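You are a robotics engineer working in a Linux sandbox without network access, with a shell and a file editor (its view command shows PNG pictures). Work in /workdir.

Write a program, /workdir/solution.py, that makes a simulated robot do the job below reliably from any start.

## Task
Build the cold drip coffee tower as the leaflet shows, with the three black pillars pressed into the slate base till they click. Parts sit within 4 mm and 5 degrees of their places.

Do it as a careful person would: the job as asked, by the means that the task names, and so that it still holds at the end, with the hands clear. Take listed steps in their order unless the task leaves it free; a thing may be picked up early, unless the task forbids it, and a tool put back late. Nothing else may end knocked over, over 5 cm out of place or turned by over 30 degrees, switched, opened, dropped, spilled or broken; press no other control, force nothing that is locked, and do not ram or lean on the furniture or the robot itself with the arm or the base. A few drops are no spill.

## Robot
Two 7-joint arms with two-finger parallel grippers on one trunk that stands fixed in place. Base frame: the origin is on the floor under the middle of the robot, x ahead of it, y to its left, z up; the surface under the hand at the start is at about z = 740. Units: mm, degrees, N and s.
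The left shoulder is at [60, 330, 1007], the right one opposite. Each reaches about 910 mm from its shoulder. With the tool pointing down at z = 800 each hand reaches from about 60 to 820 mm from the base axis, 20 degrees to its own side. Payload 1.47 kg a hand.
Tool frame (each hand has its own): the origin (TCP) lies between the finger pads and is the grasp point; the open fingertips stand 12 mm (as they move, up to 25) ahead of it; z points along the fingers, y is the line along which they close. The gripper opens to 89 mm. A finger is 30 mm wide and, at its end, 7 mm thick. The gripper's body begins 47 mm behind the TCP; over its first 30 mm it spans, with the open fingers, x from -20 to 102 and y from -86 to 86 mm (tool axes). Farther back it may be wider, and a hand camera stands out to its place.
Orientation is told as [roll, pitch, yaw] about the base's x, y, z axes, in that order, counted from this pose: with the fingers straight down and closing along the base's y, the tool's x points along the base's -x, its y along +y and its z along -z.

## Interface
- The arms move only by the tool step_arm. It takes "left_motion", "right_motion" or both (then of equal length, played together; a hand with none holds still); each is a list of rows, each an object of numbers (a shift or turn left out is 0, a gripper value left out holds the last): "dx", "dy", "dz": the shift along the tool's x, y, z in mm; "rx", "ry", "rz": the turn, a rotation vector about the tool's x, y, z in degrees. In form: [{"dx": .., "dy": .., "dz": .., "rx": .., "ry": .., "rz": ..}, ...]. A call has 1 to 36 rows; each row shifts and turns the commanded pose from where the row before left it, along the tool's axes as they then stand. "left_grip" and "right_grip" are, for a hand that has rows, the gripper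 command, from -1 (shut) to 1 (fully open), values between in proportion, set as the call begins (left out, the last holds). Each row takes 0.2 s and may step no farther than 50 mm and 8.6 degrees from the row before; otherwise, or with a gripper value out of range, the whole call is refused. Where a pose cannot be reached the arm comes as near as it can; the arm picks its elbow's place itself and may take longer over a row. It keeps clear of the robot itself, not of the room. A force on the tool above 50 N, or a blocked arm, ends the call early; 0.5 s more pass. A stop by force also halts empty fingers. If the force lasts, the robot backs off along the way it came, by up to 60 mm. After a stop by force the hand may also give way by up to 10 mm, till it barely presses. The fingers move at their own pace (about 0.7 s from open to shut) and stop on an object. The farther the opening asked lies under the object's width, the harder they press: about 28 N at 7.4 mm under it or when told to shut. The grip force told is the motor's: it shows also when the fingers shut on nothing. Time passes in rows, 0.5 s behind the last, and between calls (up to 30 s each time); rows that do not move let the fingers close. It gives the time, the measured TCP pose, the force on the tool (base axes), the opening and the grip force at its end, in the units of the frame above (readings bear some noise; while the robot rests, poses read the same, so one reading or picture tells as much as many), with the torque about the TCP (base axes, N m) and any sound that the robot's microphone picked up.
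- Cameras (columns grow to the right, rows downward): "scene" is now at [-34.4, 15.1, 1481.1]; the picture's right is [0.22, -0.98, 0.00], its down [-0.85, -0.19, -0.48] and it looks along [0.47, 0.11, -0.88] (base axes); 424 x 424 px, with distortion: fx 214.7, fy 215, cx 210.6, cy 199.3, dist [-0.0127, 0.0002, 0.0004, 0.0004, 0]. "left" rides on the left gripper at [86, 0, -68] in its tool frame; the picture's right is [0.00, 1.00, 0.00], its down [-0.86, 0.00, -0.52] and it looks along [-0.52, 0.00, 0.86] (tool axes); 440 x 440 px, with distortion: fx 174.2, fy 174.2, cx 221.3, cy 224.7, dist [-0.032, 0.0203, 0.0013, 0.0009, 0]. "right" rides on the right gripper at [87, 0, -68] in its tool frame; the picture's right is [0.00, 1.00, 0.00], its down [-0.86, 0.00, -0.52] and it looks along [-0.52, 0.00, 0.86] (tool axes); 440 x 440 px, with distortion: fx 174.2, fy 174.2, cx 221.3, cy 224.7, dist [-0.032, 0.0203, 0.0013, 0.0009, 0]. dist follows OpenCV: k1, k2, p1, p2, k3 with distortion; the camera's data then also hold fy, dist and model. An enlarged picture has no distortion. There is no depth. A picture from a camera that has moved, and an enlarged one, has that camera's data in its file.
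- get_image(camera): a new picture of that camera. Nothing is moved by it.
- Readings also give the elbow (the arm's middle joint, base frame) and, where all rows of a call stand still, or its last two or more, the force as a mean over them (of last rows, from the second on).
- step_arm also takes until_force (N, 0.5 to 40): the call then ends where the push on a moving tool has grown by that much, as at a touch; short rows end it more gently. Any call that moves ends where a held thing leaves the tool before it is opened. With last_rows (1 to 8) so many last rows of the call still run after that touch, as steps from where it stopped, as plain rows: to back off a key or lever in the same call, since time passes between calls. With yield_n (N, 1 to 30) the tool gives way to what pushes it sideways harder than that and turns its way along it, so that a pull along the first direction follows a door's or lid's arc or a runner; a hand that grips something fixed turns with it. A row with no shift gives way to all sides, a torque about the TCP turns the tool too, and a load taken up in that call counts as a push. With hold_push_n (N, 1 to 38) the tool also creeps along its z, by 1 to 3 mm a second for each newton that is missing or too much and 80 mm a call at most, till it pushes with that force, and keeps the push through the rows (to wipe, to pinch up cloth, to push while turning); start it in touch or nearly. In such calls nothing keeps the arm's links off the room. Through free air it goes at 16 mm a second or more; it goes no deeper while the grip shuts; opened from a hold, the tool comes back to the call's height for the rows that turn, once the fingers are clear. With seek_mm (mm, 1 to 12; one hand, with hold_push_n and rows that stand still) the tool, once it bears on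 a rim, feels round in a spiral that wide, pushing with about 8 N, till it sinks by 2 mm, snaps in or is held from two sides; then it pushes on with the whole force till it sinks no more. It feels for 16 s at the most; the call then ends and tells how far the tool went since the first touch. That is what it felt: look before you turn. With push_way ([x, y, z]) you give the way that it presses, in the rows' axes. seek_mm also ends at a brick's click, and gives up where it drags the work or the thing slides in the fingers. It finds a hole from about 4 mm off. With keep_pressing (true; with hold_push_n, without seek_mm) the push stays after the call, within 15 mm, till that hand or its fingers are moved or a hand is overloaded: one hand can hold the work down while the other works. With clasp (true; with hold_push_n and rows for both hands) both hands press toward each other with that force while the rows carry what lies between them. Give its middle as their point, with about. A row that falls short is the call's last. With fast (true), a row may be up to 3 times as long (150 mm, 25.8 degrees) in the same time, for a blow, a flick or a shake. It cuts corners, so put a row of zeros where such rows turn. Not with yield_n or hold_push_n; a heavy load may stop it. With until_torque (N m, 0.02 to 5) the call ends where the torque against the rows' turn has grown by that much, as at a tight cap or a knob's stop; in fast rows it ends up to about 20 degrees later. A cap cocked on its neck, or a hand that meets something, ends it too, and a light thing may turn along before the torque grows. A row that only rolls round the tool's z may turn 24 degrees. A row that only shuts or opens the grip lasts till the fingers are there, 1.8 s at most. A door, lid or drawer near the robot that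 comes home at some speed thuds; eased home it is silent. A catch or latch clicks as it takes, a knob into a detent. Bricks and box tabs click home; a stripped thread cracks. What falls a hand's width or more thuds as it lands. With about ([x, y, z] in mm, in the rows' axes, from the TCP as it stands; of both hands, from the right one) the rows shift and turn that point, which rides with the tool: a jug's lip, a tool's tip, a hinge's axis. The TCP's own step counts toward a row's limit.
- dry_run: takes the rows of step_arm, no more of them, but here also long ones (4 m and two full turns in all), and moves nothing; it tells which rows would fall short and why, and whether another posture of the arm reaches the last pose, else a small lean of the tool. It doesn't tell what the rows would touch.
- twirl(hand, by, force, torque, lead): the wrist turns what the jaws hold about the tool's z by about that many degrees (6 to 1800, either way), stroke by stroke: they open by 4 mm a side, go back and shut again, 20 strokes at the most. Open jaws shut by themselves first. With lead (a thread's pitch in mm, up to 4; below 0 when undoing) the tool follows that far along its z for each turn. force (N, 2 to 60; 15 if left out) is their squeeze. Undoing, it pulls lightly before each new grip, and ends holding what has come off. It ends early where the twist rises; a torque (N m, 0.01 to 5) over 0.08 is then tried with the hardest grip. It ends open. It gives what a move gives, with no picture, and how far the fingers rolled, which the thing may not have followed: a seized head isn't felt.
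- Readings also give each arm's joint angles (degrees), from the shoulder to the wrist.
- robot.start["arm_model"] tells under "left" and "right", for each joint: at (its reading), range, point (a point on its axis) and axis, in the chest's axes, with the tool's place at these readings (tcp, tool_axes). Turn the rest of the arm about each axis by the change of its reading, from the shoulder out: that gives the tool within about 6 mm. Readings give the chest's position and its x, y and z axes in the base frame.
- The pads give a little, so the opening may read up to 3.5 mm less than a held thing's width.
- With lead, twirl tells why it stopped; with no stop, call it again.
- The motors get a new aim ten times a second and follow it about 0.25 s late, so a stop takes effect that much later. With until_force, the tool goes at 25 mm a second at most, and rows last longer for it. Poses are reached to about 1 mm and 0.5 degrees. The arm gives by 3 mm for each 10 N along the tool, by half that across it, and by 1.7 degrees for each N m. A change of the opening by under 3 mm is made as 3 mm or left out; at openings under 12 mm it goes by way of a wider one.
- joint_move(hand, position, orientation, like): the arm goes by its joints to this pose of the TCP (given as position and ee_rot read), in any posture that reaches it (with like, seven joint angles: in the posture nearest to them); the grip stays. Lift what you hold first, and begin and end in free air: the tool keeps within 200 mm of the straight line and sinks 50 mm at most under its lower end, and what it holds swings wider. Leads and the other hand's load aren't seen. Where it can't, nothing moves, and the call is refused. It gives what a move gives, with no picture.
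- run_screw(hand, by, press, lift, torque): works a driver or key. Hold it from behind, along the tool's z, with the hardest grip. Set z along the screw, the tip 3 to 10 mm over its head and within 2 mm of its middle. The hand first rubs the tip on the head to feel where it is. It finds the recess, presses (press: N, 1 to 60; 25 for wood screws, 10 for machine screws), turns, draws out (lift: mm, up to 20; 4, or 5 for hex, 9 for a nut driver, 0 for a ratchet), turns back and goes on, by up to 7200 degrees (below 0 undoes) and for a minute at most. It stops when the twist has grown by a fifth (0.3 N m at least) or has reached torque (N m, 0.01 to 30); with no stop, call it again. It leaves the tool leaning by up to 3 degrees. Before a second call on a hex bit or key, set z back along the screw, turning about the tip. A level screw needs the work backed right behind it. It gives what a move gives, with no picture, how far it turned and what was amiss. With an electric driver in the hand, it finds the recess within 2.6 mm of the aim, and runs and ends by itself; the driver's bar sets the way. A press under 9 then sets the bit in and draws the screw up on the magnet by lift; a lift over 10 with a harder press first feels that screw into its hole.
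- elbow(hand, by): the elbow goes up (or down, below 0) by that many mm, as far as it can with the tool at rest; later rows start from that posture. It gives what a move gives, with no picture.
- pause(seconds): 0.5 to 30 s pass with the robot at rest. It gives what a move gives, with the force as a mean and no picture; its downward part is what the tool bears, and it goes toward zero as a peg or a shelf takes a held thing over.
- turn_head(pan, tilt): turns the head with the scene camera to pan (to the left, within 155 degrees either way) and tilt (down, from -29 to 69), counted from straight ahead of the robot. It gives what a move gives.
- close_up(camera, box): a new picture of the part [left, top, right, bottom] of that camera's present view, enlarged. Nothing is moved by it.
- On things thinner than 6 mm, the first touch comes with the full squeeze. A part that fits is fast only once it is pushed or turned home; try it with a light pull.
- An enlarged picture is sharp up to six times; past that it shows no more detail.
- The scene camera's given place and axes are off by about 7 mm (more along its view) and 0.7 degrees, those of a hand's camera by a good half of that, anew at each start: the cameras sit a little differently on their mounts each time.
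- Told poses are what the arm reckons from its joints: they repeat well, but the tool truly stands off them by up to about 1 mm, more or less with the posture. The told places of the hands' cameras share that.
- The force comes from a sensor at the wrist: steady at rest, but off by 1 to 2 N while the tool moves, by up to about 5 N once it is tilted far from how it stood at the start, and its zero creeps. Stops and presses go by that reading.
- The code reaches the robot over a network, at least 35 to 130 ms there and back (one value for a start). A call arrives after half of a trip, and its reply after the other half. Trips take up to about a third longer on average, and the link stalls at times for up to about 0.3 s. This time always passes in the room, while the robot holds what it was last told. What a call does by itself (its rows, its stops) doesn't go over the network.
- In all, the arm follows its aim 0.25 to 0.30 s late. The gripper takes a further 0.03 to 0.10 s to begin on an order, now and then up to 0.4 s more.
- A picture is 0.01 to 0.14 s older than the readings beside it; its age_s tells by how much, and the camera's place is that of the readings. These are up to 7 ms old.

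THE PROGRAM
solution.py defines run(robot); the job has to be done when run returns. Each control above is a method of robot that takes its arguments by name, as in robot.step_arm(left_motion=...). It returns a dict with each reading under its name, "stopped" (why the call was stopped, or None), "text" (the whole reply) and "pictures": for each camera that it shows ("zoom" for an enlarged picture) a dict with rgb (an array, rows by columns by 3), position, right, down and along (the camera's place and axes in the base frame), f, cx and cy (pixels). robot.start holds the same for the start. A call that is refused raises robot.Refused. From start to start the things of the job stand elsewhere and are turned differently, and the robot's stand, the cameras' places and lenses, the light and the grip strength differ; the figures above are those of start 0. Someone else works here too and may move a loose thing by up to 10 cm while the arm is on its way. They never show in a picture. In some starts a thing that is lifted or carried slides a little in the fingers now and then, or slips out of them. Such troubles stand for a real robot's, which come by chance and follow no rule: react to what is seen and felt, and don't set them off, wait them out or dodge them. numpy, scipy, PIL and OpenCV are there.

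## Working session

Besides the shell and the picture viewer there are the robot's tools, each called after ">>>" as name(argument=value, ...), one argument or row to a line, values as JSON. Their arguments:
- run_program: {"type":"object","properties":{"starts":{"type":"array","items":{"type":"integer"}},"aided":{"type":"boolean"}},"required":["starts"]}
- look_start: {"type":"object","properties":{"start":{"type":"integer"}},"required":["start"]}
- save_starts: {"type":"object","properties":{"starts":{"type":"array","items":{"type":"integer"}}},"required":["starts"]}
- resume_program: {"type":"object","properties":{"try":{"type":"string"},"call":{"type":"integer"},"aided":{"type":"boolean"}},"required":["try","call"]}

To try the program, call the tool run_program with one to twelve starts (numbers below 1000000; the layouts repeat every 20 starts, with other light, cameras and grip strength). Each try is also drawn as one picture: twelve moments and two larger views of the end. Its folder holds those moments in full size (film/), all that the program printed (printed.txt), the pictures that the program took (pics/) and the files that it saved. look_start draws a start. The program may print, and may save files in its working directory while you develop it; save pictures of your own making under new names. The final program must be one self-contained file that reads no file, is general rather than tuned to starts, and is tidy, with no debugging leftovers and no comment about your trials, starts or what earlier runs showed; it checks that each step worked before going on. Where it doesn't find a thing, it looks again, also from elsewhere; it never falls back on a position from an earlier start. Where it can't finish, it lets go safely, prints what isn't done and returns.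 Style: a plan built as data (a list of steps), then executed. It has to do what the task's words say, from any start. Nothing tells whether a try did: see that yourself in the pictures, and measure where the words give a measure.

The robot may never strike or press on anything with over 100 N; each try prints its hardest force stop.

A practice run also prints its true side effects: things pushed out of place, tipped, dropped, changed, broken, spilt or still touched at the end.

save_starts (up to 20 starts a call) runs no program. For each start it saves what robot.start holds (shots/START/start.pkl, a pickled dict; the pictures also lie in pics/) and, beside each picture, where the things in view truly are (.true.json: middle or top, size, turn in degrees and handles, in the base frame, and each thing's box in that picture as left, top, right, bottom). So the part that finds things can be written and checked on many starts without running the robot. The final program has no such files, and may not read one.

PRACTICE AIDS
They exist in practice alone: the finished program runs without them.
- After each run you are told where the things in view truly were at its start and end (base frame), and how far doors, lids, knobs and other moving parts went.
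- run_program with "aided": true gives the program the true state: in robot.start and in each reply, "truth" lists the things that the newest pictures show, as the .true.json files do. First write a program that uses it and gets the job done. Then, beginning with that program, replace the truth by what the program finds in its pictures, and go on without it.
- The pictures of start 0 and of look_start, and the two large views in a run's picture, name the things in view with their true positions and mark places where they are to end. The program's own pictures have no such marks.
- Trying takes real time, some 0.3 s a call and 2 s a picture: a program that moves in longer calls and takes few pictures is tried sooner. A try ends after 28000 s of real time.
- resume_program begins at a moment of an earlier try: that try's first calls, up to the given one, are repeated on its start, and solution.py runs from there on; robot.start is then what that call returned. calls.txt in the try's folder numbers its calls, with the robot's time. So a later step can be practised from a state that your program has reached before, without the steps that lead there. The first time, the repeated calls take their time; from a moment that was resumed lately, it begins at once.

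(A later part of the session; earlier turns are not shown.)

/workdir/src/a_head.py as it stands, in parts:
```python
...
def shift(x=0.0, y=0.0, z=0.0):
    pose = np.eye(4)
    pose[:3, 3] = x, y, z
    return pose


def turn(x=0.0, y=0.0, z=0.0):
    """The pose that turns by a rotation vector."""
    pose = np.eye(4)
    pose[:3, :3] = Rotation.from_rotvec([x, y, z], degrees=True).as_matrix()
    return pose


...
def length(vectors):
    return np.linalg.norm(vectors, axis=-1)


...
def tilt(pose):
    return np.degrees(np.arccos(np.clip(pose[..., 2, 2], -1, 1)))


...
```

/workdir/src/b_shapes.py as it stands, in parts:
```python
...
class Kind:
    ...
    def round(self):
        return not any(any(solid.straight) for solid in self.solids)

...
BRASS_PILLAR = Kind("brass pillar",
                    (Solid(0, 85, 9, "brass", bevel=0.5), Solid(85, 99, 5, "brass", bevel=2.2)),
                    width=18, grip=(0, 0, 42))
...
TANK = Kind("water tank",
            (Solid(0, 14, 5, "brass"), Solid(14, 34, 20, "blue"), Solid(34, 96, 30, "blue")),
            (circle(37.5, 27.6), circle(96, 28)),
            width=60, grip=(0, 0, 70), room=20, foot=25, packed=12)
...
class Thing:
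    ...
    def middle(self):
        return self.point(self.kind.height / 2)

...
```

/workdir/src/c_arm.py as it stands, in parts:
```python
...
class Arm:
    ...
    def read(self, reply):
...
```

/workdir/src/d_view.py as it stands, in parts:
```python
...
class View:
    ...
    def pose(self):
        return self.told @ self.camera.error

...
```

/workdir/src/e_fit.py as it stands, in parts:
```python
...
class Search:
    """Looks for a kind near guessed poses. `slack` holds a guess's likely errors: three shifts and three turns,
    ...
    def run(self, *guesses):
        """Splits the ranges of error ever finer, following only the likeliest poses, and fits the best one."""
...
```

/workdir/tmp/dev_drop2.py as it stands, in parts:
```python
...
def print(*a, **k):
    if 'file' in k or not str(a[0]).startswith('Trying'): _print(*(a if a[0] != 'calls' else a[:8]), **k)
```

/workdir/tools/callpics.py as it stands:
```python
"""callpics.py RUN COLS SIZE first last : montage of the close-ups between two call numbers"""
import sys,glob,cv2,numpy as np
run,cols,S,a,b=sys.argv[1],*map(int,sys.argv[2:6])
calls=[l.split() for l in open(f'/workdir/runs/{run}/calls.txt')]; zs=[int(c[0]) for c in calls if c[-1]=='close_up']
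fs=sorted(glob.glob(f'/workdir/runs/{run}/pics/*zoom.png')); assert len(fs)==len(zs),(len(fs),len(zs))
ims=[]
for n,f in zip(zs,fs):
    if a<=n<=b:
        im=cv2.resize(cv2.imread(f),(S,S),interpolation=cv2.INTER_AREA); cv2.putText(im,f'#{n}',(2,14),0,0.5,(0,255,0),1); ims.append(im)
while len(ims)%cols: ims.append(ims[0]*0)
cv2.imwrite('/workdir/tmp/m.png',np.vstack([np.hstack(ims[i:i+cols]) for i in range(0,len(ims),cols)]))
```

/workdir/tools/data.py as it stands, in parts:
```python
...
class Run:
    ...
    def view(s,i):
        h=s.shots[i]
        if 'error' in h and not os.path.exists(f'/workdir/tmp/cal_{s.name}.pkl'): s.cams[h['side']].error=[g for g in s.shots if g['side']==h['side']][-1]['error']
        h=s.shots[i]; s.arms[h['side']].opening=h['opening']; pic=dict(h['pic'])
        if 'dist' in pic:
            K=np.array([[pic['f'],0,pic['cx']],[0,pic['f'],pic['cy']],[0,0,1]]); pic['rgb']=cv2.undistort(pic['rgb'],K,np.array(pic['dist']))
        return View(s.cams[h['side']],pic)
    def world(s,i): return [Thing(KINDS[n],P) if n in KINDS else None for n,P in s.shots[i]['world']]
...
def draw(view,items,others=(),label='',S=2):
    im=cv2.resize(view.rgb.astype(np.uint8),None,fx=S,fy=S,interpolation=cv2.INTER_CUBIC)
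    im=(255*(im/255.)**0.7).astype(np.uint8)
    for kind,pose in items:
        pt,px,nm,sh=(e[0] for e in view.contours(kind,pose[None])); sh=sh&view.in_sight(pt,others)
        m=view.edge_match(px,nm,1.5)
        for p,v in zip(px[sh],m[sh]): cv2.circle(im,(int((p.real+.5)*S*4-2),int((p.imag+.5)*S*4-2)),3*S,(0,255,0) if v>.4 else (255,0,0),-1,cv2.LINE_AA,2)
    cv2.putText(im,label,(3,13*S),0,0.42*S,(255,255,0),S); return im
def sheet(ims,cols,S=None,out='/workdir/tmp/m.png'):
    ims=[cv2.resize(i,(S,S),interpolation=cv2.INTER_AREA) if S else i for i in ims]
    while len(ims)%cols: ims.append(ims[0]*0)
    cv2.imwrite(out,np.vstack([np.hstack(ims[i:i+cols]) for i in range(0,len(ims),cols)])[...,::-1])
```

```bash
cd /workdir && cat > tmp/v1.py <<'E'
exec(open('/workdir/tools/data.py').read())
ims=[]
for name,idx in (('023_start1216',(95,96,97,98,103,104)),('023_start1209',(76,77,78,79,82,83))):
    r=Run(name)
    for i in idx:
        v=r.view(i); ims.append(draw(v,[],label=f'{name[-4:]} {i}',S=1))
sheet(ims,4,S=400)
E
python3 tmp/v1.py
```

```text
(no output)
```

View /workdir/tmp/m.png

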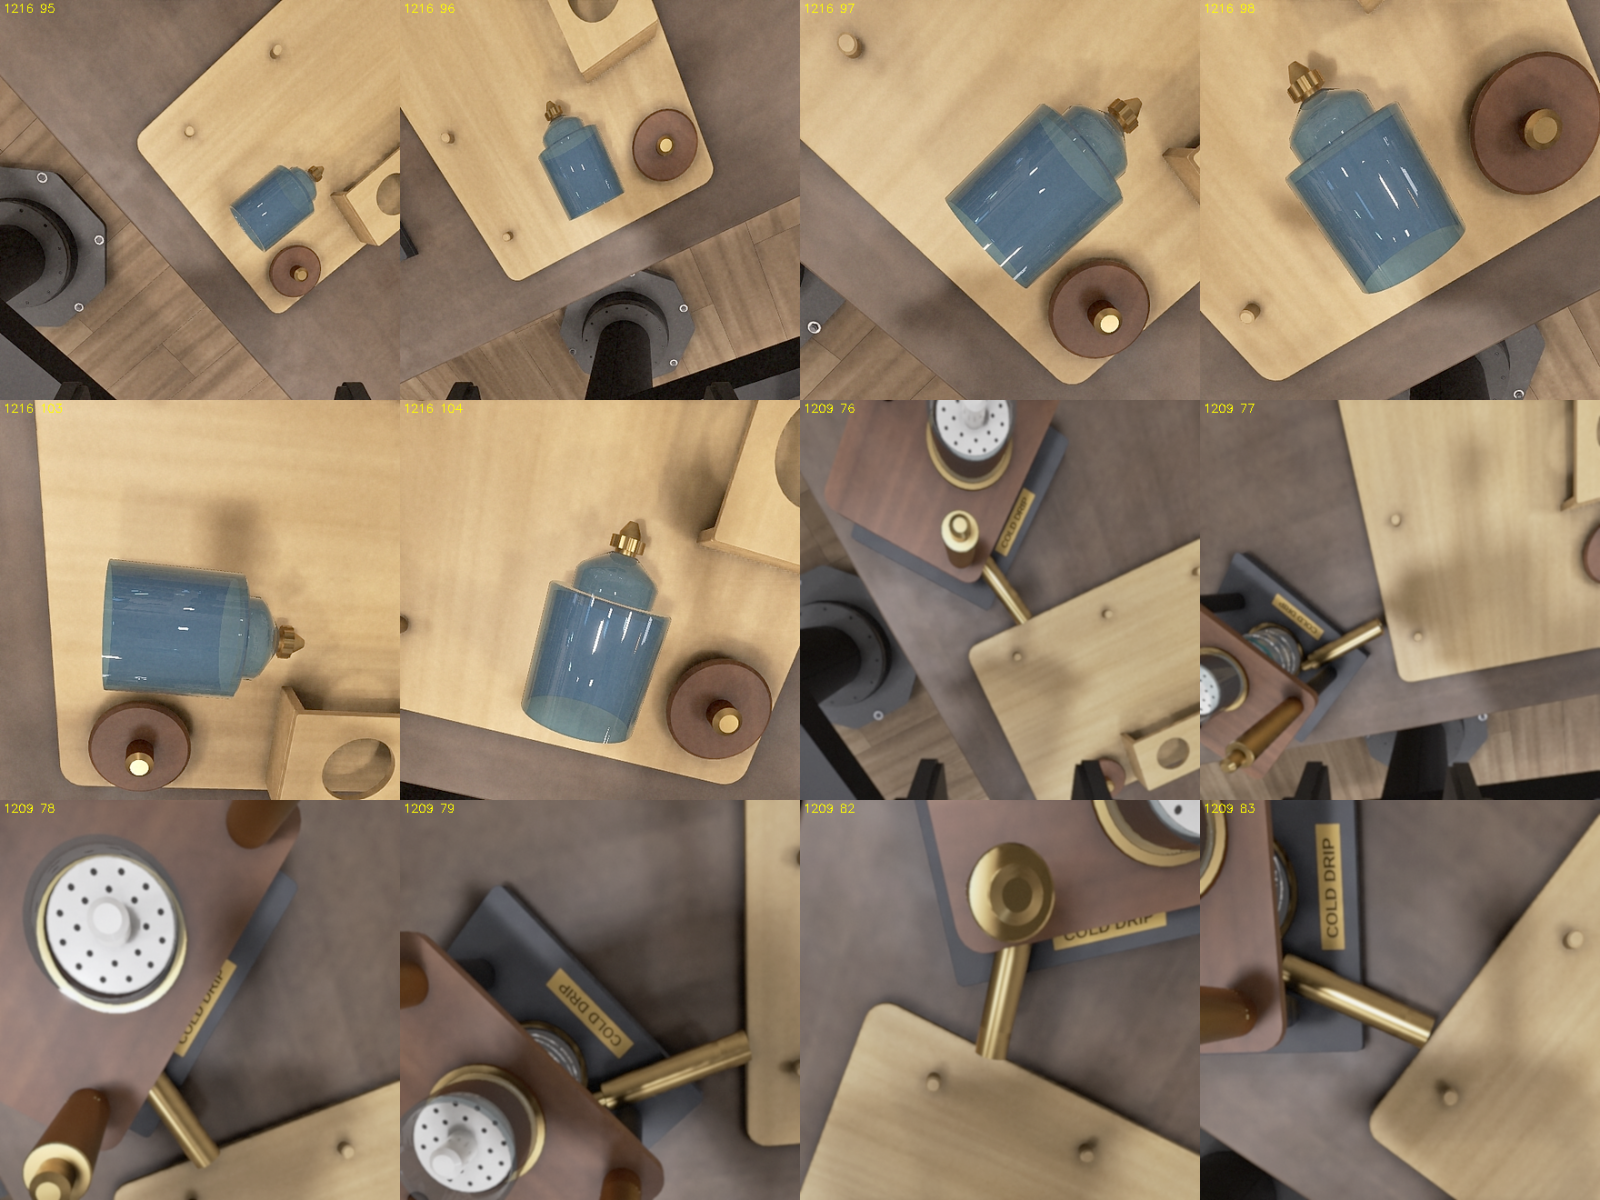

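```bash
cd /workdir && cat > tmp/v2.py <<'E'
exec(open('/workdir/tools/data.py').read())
ims=[]
for name,kind,pairs,c in (('023_start1216',TANK,((95,96),(97,98),(103,104)),(492,-219,778)),('023_start1209',BRASS_PILLAR,((76,77),(78,79),(82,83)),(428,-28,773))):
    r=Run(name)
    for pr in pairs:
        vs=[r.view(i) for i in pr]
        print([t for t in r.shots[pr[0]]['truth'] if t['name']==kind.name and t['tilt']>50])
        W=[t for t in r.world(pr[0]) if t]
        others=[t for t in W if not (t.kind is kind and (kind is TANK or t.pose[2,3]>800 and length(t.middle[:2]-(403,-5))<0))]
        best=None
        for yaw in range(0,360,6):
            P=shift(*c)@turn(z=yaw)@turn(y=90)@shift(z=-kind.height/2)
            m=Search(kind,vs,(2,2,1,1,1,2),others).fit if False else None
            S=Search(kind,vs,(1,1,1,1,1,1.5),others); m=S.run(P)
            if best is None or m.share>best.share: best=m; by=yaw
        print(name,pr,by,round(best.share,2),best.seen,round(best.colour,2),Thing(kind,best.pose).middle,tilt(best.pose))
        ims+=[draw(v,[(kind,best.pose)],others,S=1) for v in vs]
sheet(ims,4,S=400)
E
time python3 tmp/v2.py
```

```text
[{'name': 'water tank', 'centre': [492.0, -219.0, 778.0], 'size': [60.0, 60.0, 96.0], 'yaw': 88.0, 'tilt': 90, 'foot_top_z': [739.0, 818.0]}]
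023_start1216 (95, 96) 180 0.37 712 0.56 [ 490.96 -218.13  778.17] 88.7145571598379
[{'name': 'water tank', 'centre': [492.0, -219.0, 778.0], 'size': [60.0, 60.0, 96.0], 'yaw': 88.0, 'tilt': 90, 'foot_top_z': [739.0, 818.0]}]
023_start1216 (97, 98) 180 0.37 710 0.71 [ 490.83 -218.7   778.55] 89.9723505015517
[{'name': 'water tank', 'centre': [492.0, -219.0, 778.0], 'size': [60.0, 60.0, 96.0], 'yaw': 88.0, 'tilt': 90, 'foot_top_z': [739.0, 818.0]}]
023_start1216 (103, 104) 180 0.36 712 0.62 [ 491.18 -218.76  778.54] 89.8530104392987
[{'name': 'brass pillar', 'centre': [428.0, -28.0, 773.0], 'size': [18.0, 18.0, 99.0], 'yaw': -165.0, 'tilt': 89, 'foot_top_z': [761.0, 784.0]}]
023_start1209 (76, 77) 102 0.38 190 0.45 [428.94 -27.35 772.76] 89.54935581198252
[{'name': 'brass pillar', 'centre': [428.0, -28.0, 773.0], 'size': [18.0, 18.0, 99.0], 'yaw': -165.0, 'tilt': 89, 'foot_top_z': [761.0, 784.0]}]
023_start1209 (78, 79) 102 0.37 157 0.41 [427.8  -27.39 773.09] 89.92441924258648
[{'name': 'brass pillar', 'centre': [428.0, -28.0, 773.0], 'size': [18.0, 18.0, 99.0], 'yaw': -165.0, 'tilt': 89, 'foot_top_z': [761.0, 784.0]}]
023_start1209 (82, 83) 102 0.51 133 0.48 [428.97 -27.58 772.97] 89.89365286808716
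real	2m38.911s
user	2m21.154s
sys	0m6.952s
```

View /workdir/tmp/m.png

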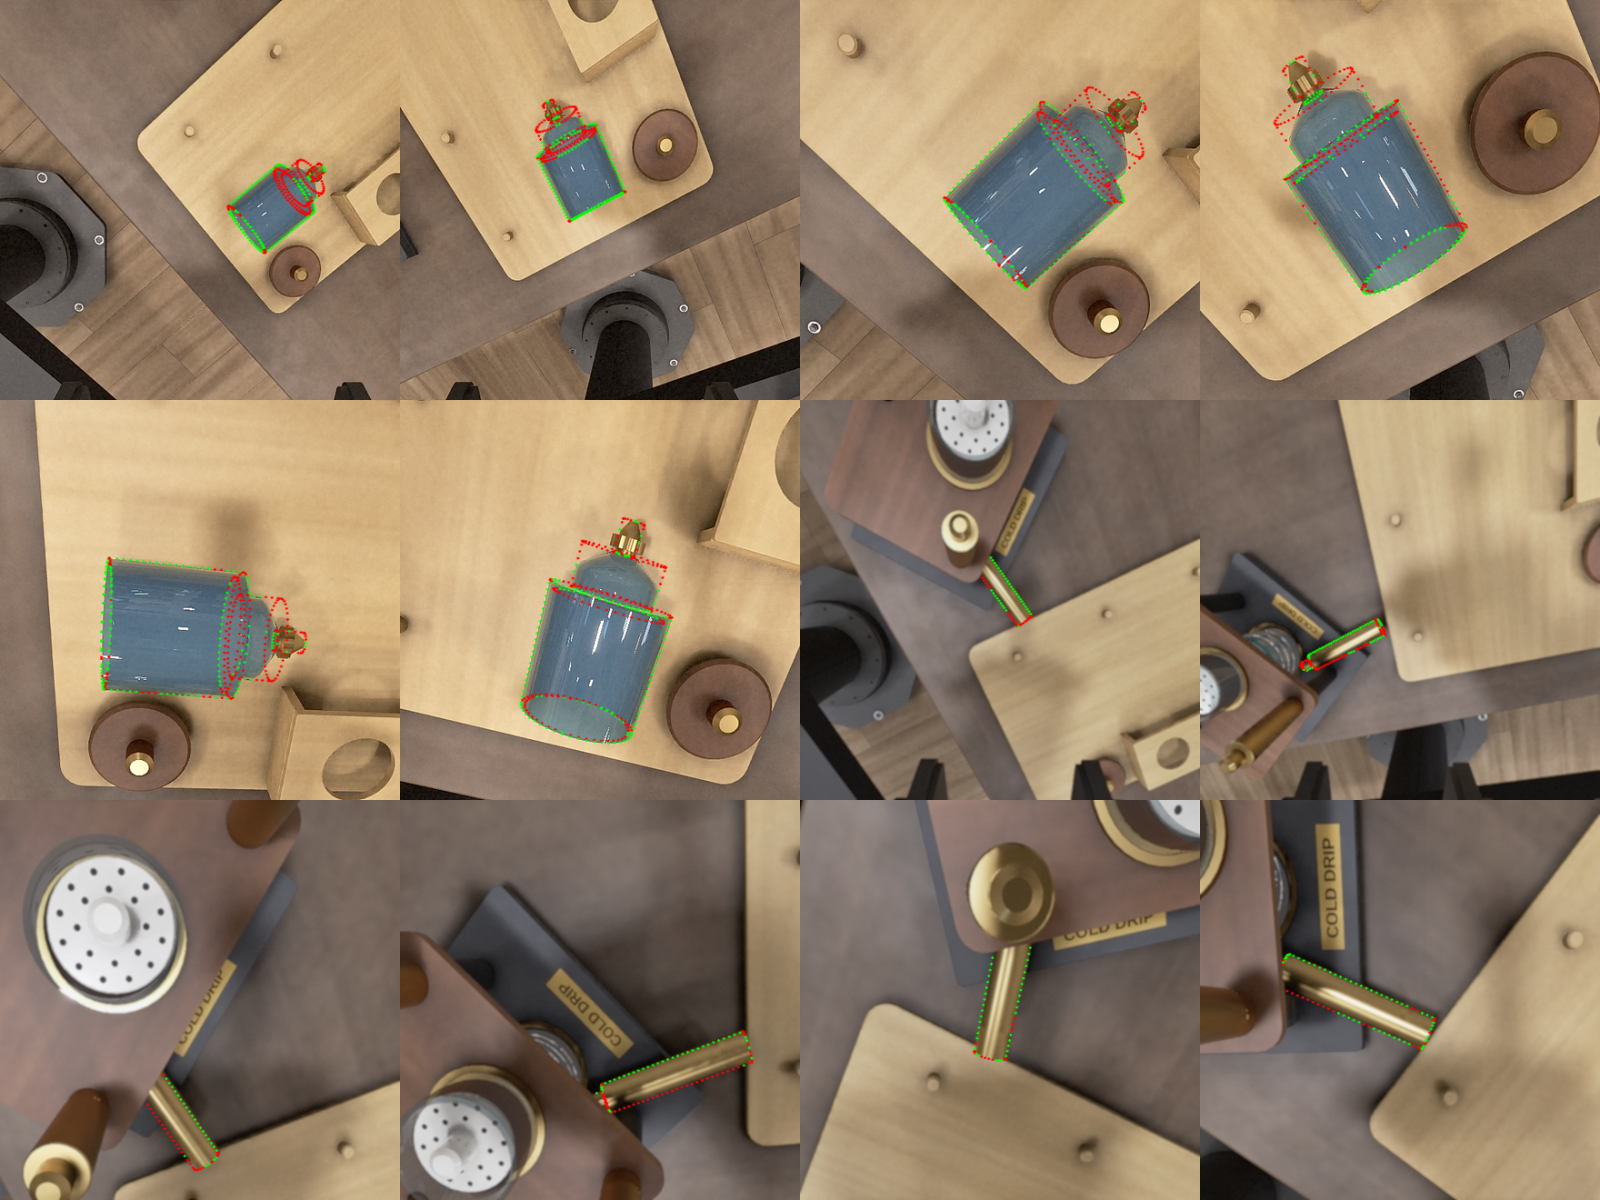

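```bash
cd /workdir && grep -n -E "^[A-Z]|chose" runs/023_start1203/log.txt | sed -n 18,90p | cut -c1-150
```

```text
240:LOOK_FOR black pillar 
267:CARRY_OUT third black pillar 
268:    chose left lean 0 at [632. 182. 805.] tilt 0
288:PRESS_HOME left  
304:STRAIGHTEN left third black pillar black pillar 
338:CARRY_OUT lower deck 
339:    chose left lean 0 at [645. 369. 765.] tilt 0
368:LOWER left  
375:CARRY_OUT grounds cup 
376:    chose right lean 12 at [ 615. -285.  798.] tilt 0
399:LOWER right  
406:CARRY_OUT drip screen 
407:    chose right lean 12 at [ 610. -205.  761.] tilt 5
429:LOWER right  
437:CARRY_OUT first brass pillar 
438:    chose right lean 12 at [ 711. -105.  798.] tilt 0
451:INJECT DROP brass pillar 5 9 fall 130
454:HEARD 298 ['heard: thud']
456:FAILURE in put the brass pillar has slipped
457:BACK_OFF 
462:LOOK_FOR brass pillar 
489:CARRY_OUT first brass pillar 
490:    chose right lean 105 at [640. -30. 774.] tilt 92
497:FAILURE in close_on the right arm did not get through (stopped in row 23 (right hand): the force on the tool changed by as much as was asked; the 
498:BACK_OFF 
502:LOOK_FOR brass pillar 
530:CARRY_OUT first brass pillar 
531:    chose right lean 105 at [639. -30. 774.] tilt 91
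537:FAILURE in close_on the right arm did not get through (stopped in row 23 (right hand): the force on the tool changed by as much as was asked; the 
538:BACK_OFF 
542:LOOK_FOR brass pillar 
569:CARRY_OUT first brass pillar 
570:    chose right lean 105 at [639. -30. 774.] tilt 90
582:HAND_OVER right first brass pillar 
602:FAILURE in put the black pillar is not where it was
603:BACK_OFF 
609:LOOK_FOR slate base 
686:FAILURE in look_for the right arm did not get through (out of reach)
687:BACK_OFF 
692:LOOK_FOR slate base 
768:FAILURE in look_for the right arm did not get through (out of reach)
769:BACK_OFF 
774:LOOK_FOR slate base 
810:HEARD 533 ['heard: thud']
811:FAILURE in look_for the brass pillar has slipped
812:BACK_OFF 
817:LOOK_FOR slate base 
910:FAILURE in look_for the right arm did not get through (out of reach)
911:WITHDRAW 
912:BACK_OFF 
```

```bash
cd /workdir && sed -n '489,501p;569,640p' runs/023_start1203/log.txt | cut -c1-200; python3 tools/callpics.py 023_start1203 4 400 300 420
```

```text
CARRY_OUT first brass pillar 
    chose right lean 105 at [640. -30. 774.] tilt 92
  #312 770.3 r n1 {'right_grip': -0.28} [598.0, -31.0, 933.6] [-7.6, 6.7, 156.8] F [-0.3, 0.3, 0.4] M [-0.05, -0.02, -0.03] op 31.5 J [17, 23, 14, 96, -8, 52, 57] 
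  #313 773.0 r n10  [640.5, -66.0, 908.3] [3.0, -12.9, 89.6] F [-0.4, 0.2, 0.1] M [-0.04, -0.03, -0.02] op 31.5 J [16, 35, 6, 80, 11, 64, 106] 
  #314 773.0 close_up right
    see[73] brass pillar share 0.53 n122 col 0.65 moved [-0.1 -0.6  0.2] tilt 90.9 err [0.6 0.4 1.5] ttilt 90 0s
  #315 774.3 r n2  [640.3, -66.7, 907.3] [3.0, -13.9, 89.2] F [-0.5, 0.3, 0.4] M [-0.06, -0.05, -0.04] op 31.5 J [16, 34, 6, 81, 12, 63, 105] 
  #316 779.5 r n24 {'until_force': 6} [641.8, -67.0, 806.1] [3.2, -13.8, 89.2] F [-0.4, 0.4, 0.8] M [-0.08, -0.03, -0.03] op 31.5 J [16, 42, 6, 86, 13, 52, 102] stopped in row 23 (right hand): touch
FAILURE in close_on the right arm did not get through (stopped in row 23 (right hand): the force on the tool changed by as much as was asked; the commanded pose now lies on the row's line, as far alon
BACK_OFF 
  #317 781.1 r n0 {'seconds': 1} [641.9, -67.0, 806.2] [3.0, -13.9, 89.2] F [-0.5, 0.4, 0.4] M [-0.07, -0.04, -0.02] op 31.5 J [16, 42, 6, 86, 13, 51, 102] 
  #318 782.6 r n0 {'seconds': 1} [642.0, -67.0, 806.2] [3.0, -13.9, 89.2] F [-0.4, 0.4, 0.4] M [-0.07, -0.02, -0.03] op 31.5 J [16, 42, 6, 86, 13, 51, 102] 
  #319 787.6 r n22 {'until_force': 10} [640.0, -67.0, 908.6] [3.0, -13.9, 89.2] F [-0.5, 0.2, 0.3] M [-0.03, -0.05, -0.04] op 31.5 J [16, 34, 5, 81, 13, 64, 105] 
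CARRY_OUT first brass pillar 
    chose right lean 105 at [639. -30. 774.] tilt 90
  #344 942.5 r n10  [641.2, -67.8, 906.8] [6.0, -15.1, 88.1] F [-0.4, 0.0, 0.2] M [-0.02, -0.03, -0.02] op 31.5 J [16, 36, 4, 77, 15, 67, 104] 
  #345 942.5 close_up right
    see[83] brass pillar share 0.56 n122 col 0.64 moved [0.5 0.3 0.1] tilt 89.9 err [0.7 1.  1.1] ttilt 90 0s
  #346 943.8 r n2  [641.1, -67.6, 906.8] [6.0, -15.1, 88.2] F [-0.5, 0.2, 0.3] M [-0.04, -0.04, -0.02] op 31.5 J [16, 36, 4, 77, 15, 67, 104] 
  #347 949.2 r n24 {'until_force': 6} [641.7, -68.0, 795.9] [6.0, -15.1, 88.2] F [-0.2, 0.3, 0.3] M [-0.06, 0.0, 0.0] op 31.5 J [17, 44, 4, 83, 17, 54, 100] 
  #348 950.2 r n2  [641.7, -67.2, 796.0] [6.0, -15.1, 88.2] F [0.0, 0.2, 0.3] M [-0.05, 0.04, 0.02] op 31.5 J [17, 44, 4, 83, 17, 54, 100] 
  #349 951.2 r n2  [642.2, -66.1, 795.8] [6.0, -15.1, 88.2] F [-0.4, 0.1, 0.2] M [-0.05, -0.02, 0.0] op 31.5 J [17, 44, 4, 82, 17, 55, 100] 
  #350 952.4 r n1 {'right_grip': -1.0} [642.2, -66.1, 795.9] [6.0, -15.1, 88.2] F [-0.7, 0.2, 0.5] M [-0.07, -0.02, 0.0] op 17.5 J [17, 44, 4, 82, 17, 55, 100] 
  #351 954.8 r n9 {'until_force': 10} [641.9, -66.2, 824.2] [6.0, -15.1, 88.2] F [-0.4, 0.2, -0.5] M [-0.06, -0.04, -0.01] op 17.5 J [17, 42, 4, 82, 16, 58, 101] 
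  #352 954.8 close_up right
    load[84] brass pillar moved [ 1.1 -0.2  0.1] tilt 89.5 err [0.9 0.8 1.6] ttilt 90
HAND_OVER right first brass pillar 
  #353 962.8 r n11  [641.1, -66.6, 974.1] [6.0, -15.1, 88.2] F [-0.4, 0.3, -0.5] M [-0.08, -0.04, -0.01] op 17.5 J [17, 35, 3, 69, 15, 77, 107] 
  #354 963.8 r n2  [642.7, -64.1, 972.8] [6.0, -15.0, 88.7] F [-0.4, 0.4, -0.3] M [-0.11, -0.04, 0.0] op 17.5 J [17, 35, 3, 68, 15, 78, 106] 
  #355 967.6 r n16  [377.5, 2.2, 1116.0] [0.2, 0.1, 90.2] F [-0.2, 0.1, -0.6] M [-0.05, -0.01, 0.01] op 17.5 J [34, -3, 11, 96, 1, 87, 136] 
  #356 969.4 r n6  [377.9, 2.4, 1116.0] [-4.6, -39.5, 91.8] F [-1.4, 0.7, 0.3] M [-0.21, -0.1, -0.13] op 17.5 J [35, -24, -1, 128, 37, 54, 108] 
  #357 969.4 close_up right
    load[85] brass pillar moved [ 0.2  0.2 -1.3] tilt 66.6 err [0.3 0.3 1. ] ttilt 67
  #358 974.9 l n1 {'left_grip': -0.06} [442.1, 453.2, 1079.5] [0.2, 4.9, -162.0] F [0.5, -0.9, -0.2] M [0.13, 0.06, -0.01] op 42.0 J [-19, -19, 0, 119, 0, 75, 0] 
  #359 978.2 l n13  [380.2, 129.1, 1153.0] [15.5, -53.6, -106.4] F [-1.5, 1.3, 3.7] M [0.35, -0.1, 0.17] op 42.0 J [-14, -33, 10, 132, 61, 88, 70] 
  #360 979.2 l n2  [380.3, 129.4, 1152.8] [15.5, -53.6, -106.4] F [-1.6, 1.1, 3.7] M [0.36, -0.11, 0.18] op 42.0 J [-14, -33, 10, 132, 61, 88, 70] 
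  #361 983.2 l n17 {'until_force': 6} [380.7, 58.6, 1122.9] [15.4, -53.6, -106.4] F [-1.5, 1.1, 3.7] M [0.36, -0.11, 0.17] op 42.0 J [-11, -33, 21, 135, 68, 77, 71] 
  #362 984.1 l n2  [379.5, 57.3, 1122.7] [15.5, -53.6, -106.4] F [-1.5, 1.1, 3.8] M [0.38, -0.1, 0.16] op 42.0 J [-11, -33, 21, 135, 68, 77, 71] 
  #363 985.3 l n1 {'left_grip': -1.0} [379.0, 57.2, 1122.6] [15.4, -53.6, -106.4] F [-3.9, 1.3, 3.5] M [0.34, -0.08, 0.11] op 17.5 J [-11, -33, 21, 135, 68, 77, 71] 
  #364 986.3 r n1 {'right_grip': -0.28} [377.3, 1.9, 1115.8] [-4.5, -39.5, 91.7] F [-1.0, 0.8, 0.9] M [-0.21, -0.06, -0.1] op 31.8 J [35, -24, -1, 128, 37, 54, 108] 
  #365 989.3 r n12  [371.3, -62.1, 1192.7] [-4.6, -39.5, 91.7] F [-1.0, 0.9, 0.8] M [-0.2, -0.06, -0.1] op 31.8 J [32, -30, -6, 120, 32, 70, 110] 
  #366 992.8 r n14  [462.8, -332.2, 1080.4] [0.0, 5.0, -179.9] F [-0.1, 0.4, 0.2] M [-0.06, 0.0, 0.01] op 31.8 J [34, -22, -28, 118, -11, 76, 9] 
  #367 994.2 r n0  [462.3, -331.3, 1080.1] [-0.1, 5.1, -179.9] F [-0.2, 0.3, 0.1] M [-0.03, -0.04, 0.0] op 31.8 J [0, -19, 0, 119, 0, 75, 0] 
  #368 1000.4 l n26  [622.7, 39.7, 1014.1] [-0.1, 12.4, 80.1] F [-0.3, -0.2, 1.1] M [0.06, -0.05, -0.02] op 17.1 J [-7, 38, 48, 70, -16, 78, -65] 
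  #369 1000.4 close_up left
    see[86] black pillar share 0.27 n42 col 0.22 moved [-5.3  3.7  0. ] tilt 1.4 err [-3.7  5.4  0.7] ttilt 1 1s
FAILURE in put the black pillar is not where it was
BACK_OFF 
  #370 1002.7 r n0 {'seconds': 1} [462.2, -331.2, 1080.3] [-0.1, 5.1, -179.9] F [-0.2, 0.5, 0.2] M [-0.08, -0.03, 0.01] op 31.8 J [0, -19, 0, 119, 0, 75, 0] 
  #371 1002.7 close_up left
    load[87] brass pillar moved [-0.5 -0.3 -1.3] tilt 0.2 err [-0.9  0.8  1.7] ttilt 0
  #372 1007.2 l n3 {'until_force': 10} [623.2, 39.8, 1023.6] [-0.1, 12.4, 80.1] F [-0.3, -0.3, 1.0] M [0.09, -0.06, -0.02] op 17.1 J [-6, 38, 47, 68, -16, 80, -65] 
  #373 1008.9 r n0 {'seconds': 1} [462.2, -331.1, 1080.3] [-0.1, 5.1, -179.9] F [-0.2, 0.5, 0.1] M [-0.07, -0.04, 0.01] op 31.8 J [0, -19, 0, 119, 0, 75, 0] 
LOOK_FOR slate base 
  #374 1014.1 l n22  [441.5, 453.5, 1079.9] [0.5, 5.0, -162.0] F [0.4, -0.9, -0.2] M [0.14, 0.03, -0.01] op 17.1 J [-53, -22, 29, 119, 12, 76, -11] 
  #375 1015.6 l n0  [442.1, 452.5, 1079.2] [0.0, 4.8, -162.0] F [0.3, -0.7, -0.1] M [0.12, 0.04, -0.01] op 17.1 J [-18, -19, 0, 119, 0, 75, 0] 
  #376 1019.3 r n14  [555.1, 28.6, 1061.0] [7.5, 12.8, -114.6] F [-0.5, 0.5, 0.2] M [-0.08, -0.05, -0.03] op 31.8 J [20, 15, 19, 88, -6, 63, -25] 
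  #377 1019.3 close_up right
  #378 1022.5 r n12  [585.9, 18.0, 1034.0] [-7.9, 6.5, 164.1] F [-0.3, 0.5, 0.2] M [-0.07, -0.02, 0.0] op 31.8 J [27, 23, 8, 79, -3, 68, 51] 
  #379 1022.5 close_up right
    see[89] slate base share 0.30 n482 col 0.27 at [608.   50.1 803.4] tilt 0.1 err [ 0.8  2.1 48.4] ttilt 0 14s
  #380 1040.1 r n14  [462.2, -330.9, 1079.9] [0.0, 5.2, 179.7] F [-0.2, 0.2, 0.2] M [-0.03, -0.02, 0.01] op 31.8 J [9, -19, -7, 119, -3, 75, 2] 
  #381 1044.6 l n19  [561.7, 85.8, 1013.7] [-7.4, 13.1, 122.2] F [0.1, -0.5, -0.2] M [0.08, -0.01, 0.01] op 17.1 J [6, 5, 20, 109, -2, 52, -30] 
  #382 1044.6 close_up left
  #383 1047.8 l n12  [562.1, 51.2, 1015.1] [7.9, 6.4, -156.5] F [0.2, -0.5, 0.0] M [0.09, 0.02, -0.01] op 17.1 J [15, 11, 16, 98, -4, 61, 55] 
  #384 1047.8 close_up left
    see[91] slate base share 0.31 n387 col 0.24 at [604.8  50.8 807.3] tilt 0.0 err [-2.4  2.9 52.3] ttilt 0 5s
  #385 1057.6 l n21  [441.6, 453.1, 1080.1] [0.0, 4.8, -161.8] F [0.5, -1.0, -0.1] M [0.15, 0.06, 0.0] op 17.1 J [-5, -20, -10, 119, -4, 76, 4] 
  #386 1061.6 r n16  [553.5, 43.3, 1085.0] [9.9, 1.5, -65.1] F [-0.2, 0.2, 0.1] M [-0.04, -0.01, 0.01] op 31.8 J [29, 21, 12, 73, -5, 76, -75] 
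  #387 1061.6 close_up right
  #388 1064.8 r n12  [563.9, 19.8, 1031.1] [-0.3, 15.1, -145.4] F [-0.6, 0.6, 0.5] M [-0.11, -0.06, -0.02] op 31.8 J [33, 15, 2, 92, 0, 58, 0] 
  #389 1064.8 close_up right
    see[93] slate base share 0.33 n495 col 0.31 at [605.3  50.9 805.2] tilt 0.1 err [-1.9  3.1 50.1] ttilt 0 12s
  #390 1080.5 r n14  [461.9, -331.3, 1079.7] [-0.1, 4.8, 179.6] F [-0.1, 0.3, 0.0] M [-0.04, 0.0, 0.01] op 31.8 J [19, -20, -16, 119, -6, 76, 5] 
  #391 1081.7 r n0  [462.0, -331.2, 1079.9] [-0.1, 5.0, 179.7] F [-0.1, 0.4, 0.2] M [-0.06, 0.0, 0.01] op 31.8 J [1, -19, -1, 119, 0, 75, 0] 
  #392 1086.6 l n20  [599.8, 75.0, 1023.6] [-5.0, 1.0, 72.9] F [0.1, -0.6, 0.0] M [0.1, 0.0, -0.01] op 17.1 J [18, 20, 8, 83, -3, 72, -80] 
  #393 1086.6 close_up left
  #394 1089.8 l n12  [551.2, 79.9, 982.6] [0.2, 15.0, 152.9] F [0.2, -0.5, 0.0] M [0.07, 0.02, 0.0] op 17.1 J [24, 4, 3, 114, 0, 47, 0] 
  #395 1089.8 close_up left
    see[95] slate base share 0.25 n368 col 0.18 at [604.7  52.5 805.6] tilt 0.0 err [-2.5  4.7 50.6] ttilt 0 4s
  #396 1097.0 l n11  [549.5, 266.0, 1062.6] [-7.7, 13.0, 142.7] F [0.5, -1.0, -0.5] M [0.14, 0.03, 0.02] op 17.1 J [14, -9, -6, 116, -2, 58, -28] 
  #397 1097.0 close_up left
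  #398 1100.2 l n12  [570.4, 285.1, 1036.4] [7.8, 6.2, -135.9] F [0.2, -0.8, -0.5] M [0.12, 0.01, 0.01] op 17.1 J [10, -1, -5, 110, 0, 62, 48] 
  #399 1100.2 close_up left
    see[97] slate base share 0.17 n435 col 0.14 at [614.8 340.2 805.2] tilt 0.0 err [ 15.7 282.7  50.2] ttilt 0 14s
```

View /workdir/runs/023_start1203/film.png

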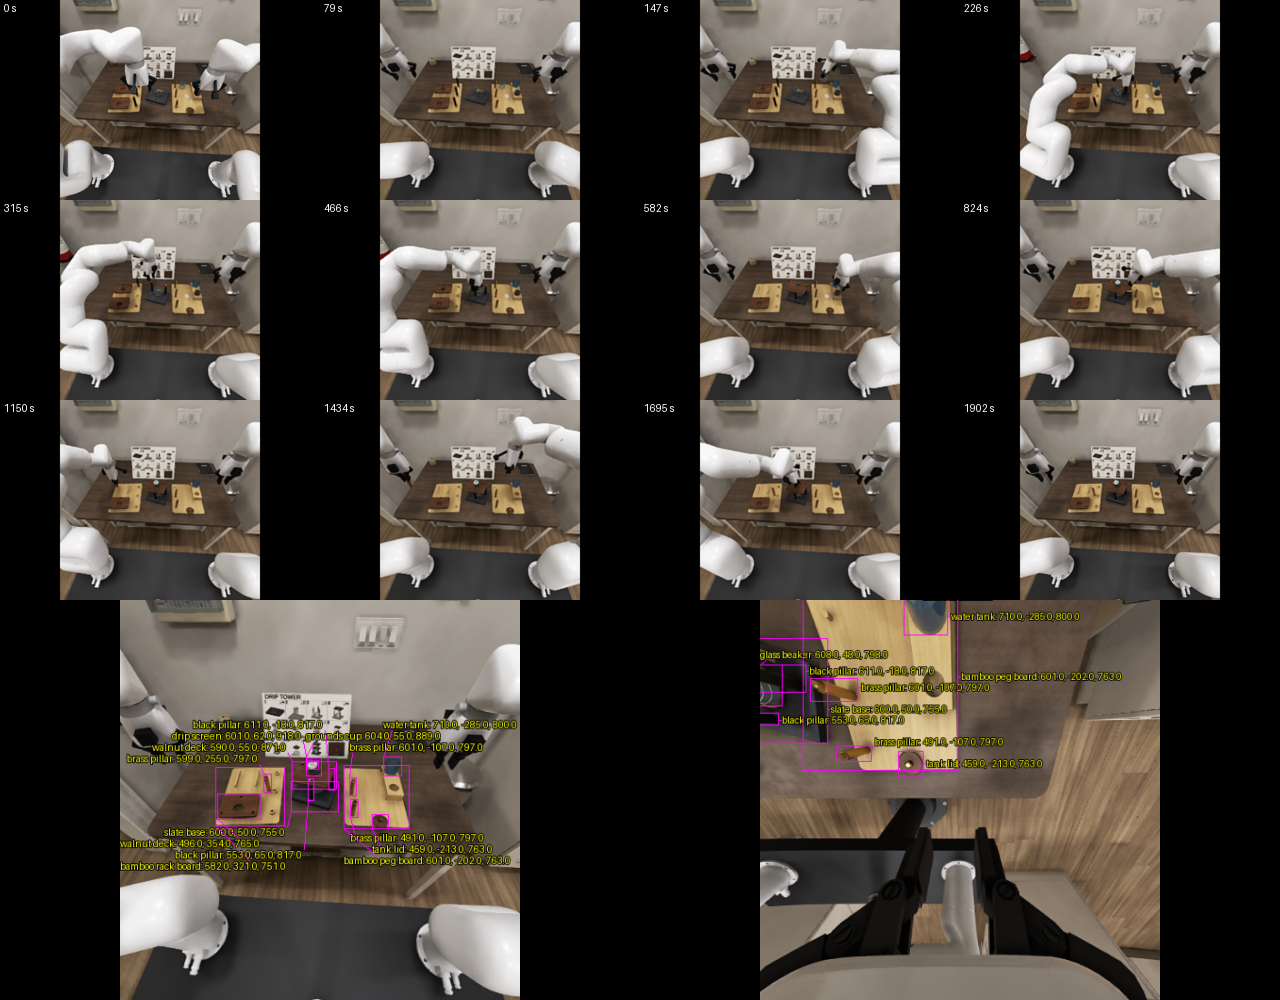

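```bash
cd /workdir && cat > tmp/v3.py <<'E'
exec(open('/workdir/tools/data.py').read())
r=Run('023_start1203')
for i in (72,73,78,83,84,85,86):
    print(i,r.shots[i]['n'],[(t['name'],t['centre'],t['tilt']) for t in r.shots[i]['truth'] if t['name'] in('walnut deck','grounds cup') and t['centre'][2]>800])
sheet([draw(r.view(i),[],label=str(i),S=1) for i in (71,72,83,84,86,90)],3,S=400)
E
python3 tmp/v3.py
```

```text
72 311 [('walnut deck', [593.0, 52.0, 864.0], 0), ('grounds cup', [609.0, 48.0, 881.0], 0)]
73 314 [('walnut deck', [593.0, 52.0, 864.0], 0), ('grounds cup', [609.0, 48.0, 881.0], 0)]
78 330 [('walnut deck', [593.0, 52.0, 864.0], 0), ('grounds cup', [609.0, 48.0, 881.0], 0)]
83 345 [('walnut deck', [593.0, 52.0, 864.0], 0), ('grounds cup', [609.0, 48.0, 881.0], 0)]
84 352 [('walnut deck', [593.0, 52.0, 864.0], 0), ('grounds cup', [609.0, 48.0, 881.0], 0)]
85 357 [('walnut deck', [590.0, 55.0, 871.0], 12), ('grounds cup', [604.0, 55.0, 889.0], 12)]
86 369 [('walnut deck', [590.0, 55.0, 871.0], 12), ('grounds cup', [604.0, 55.0, 889.0], 12)]
```

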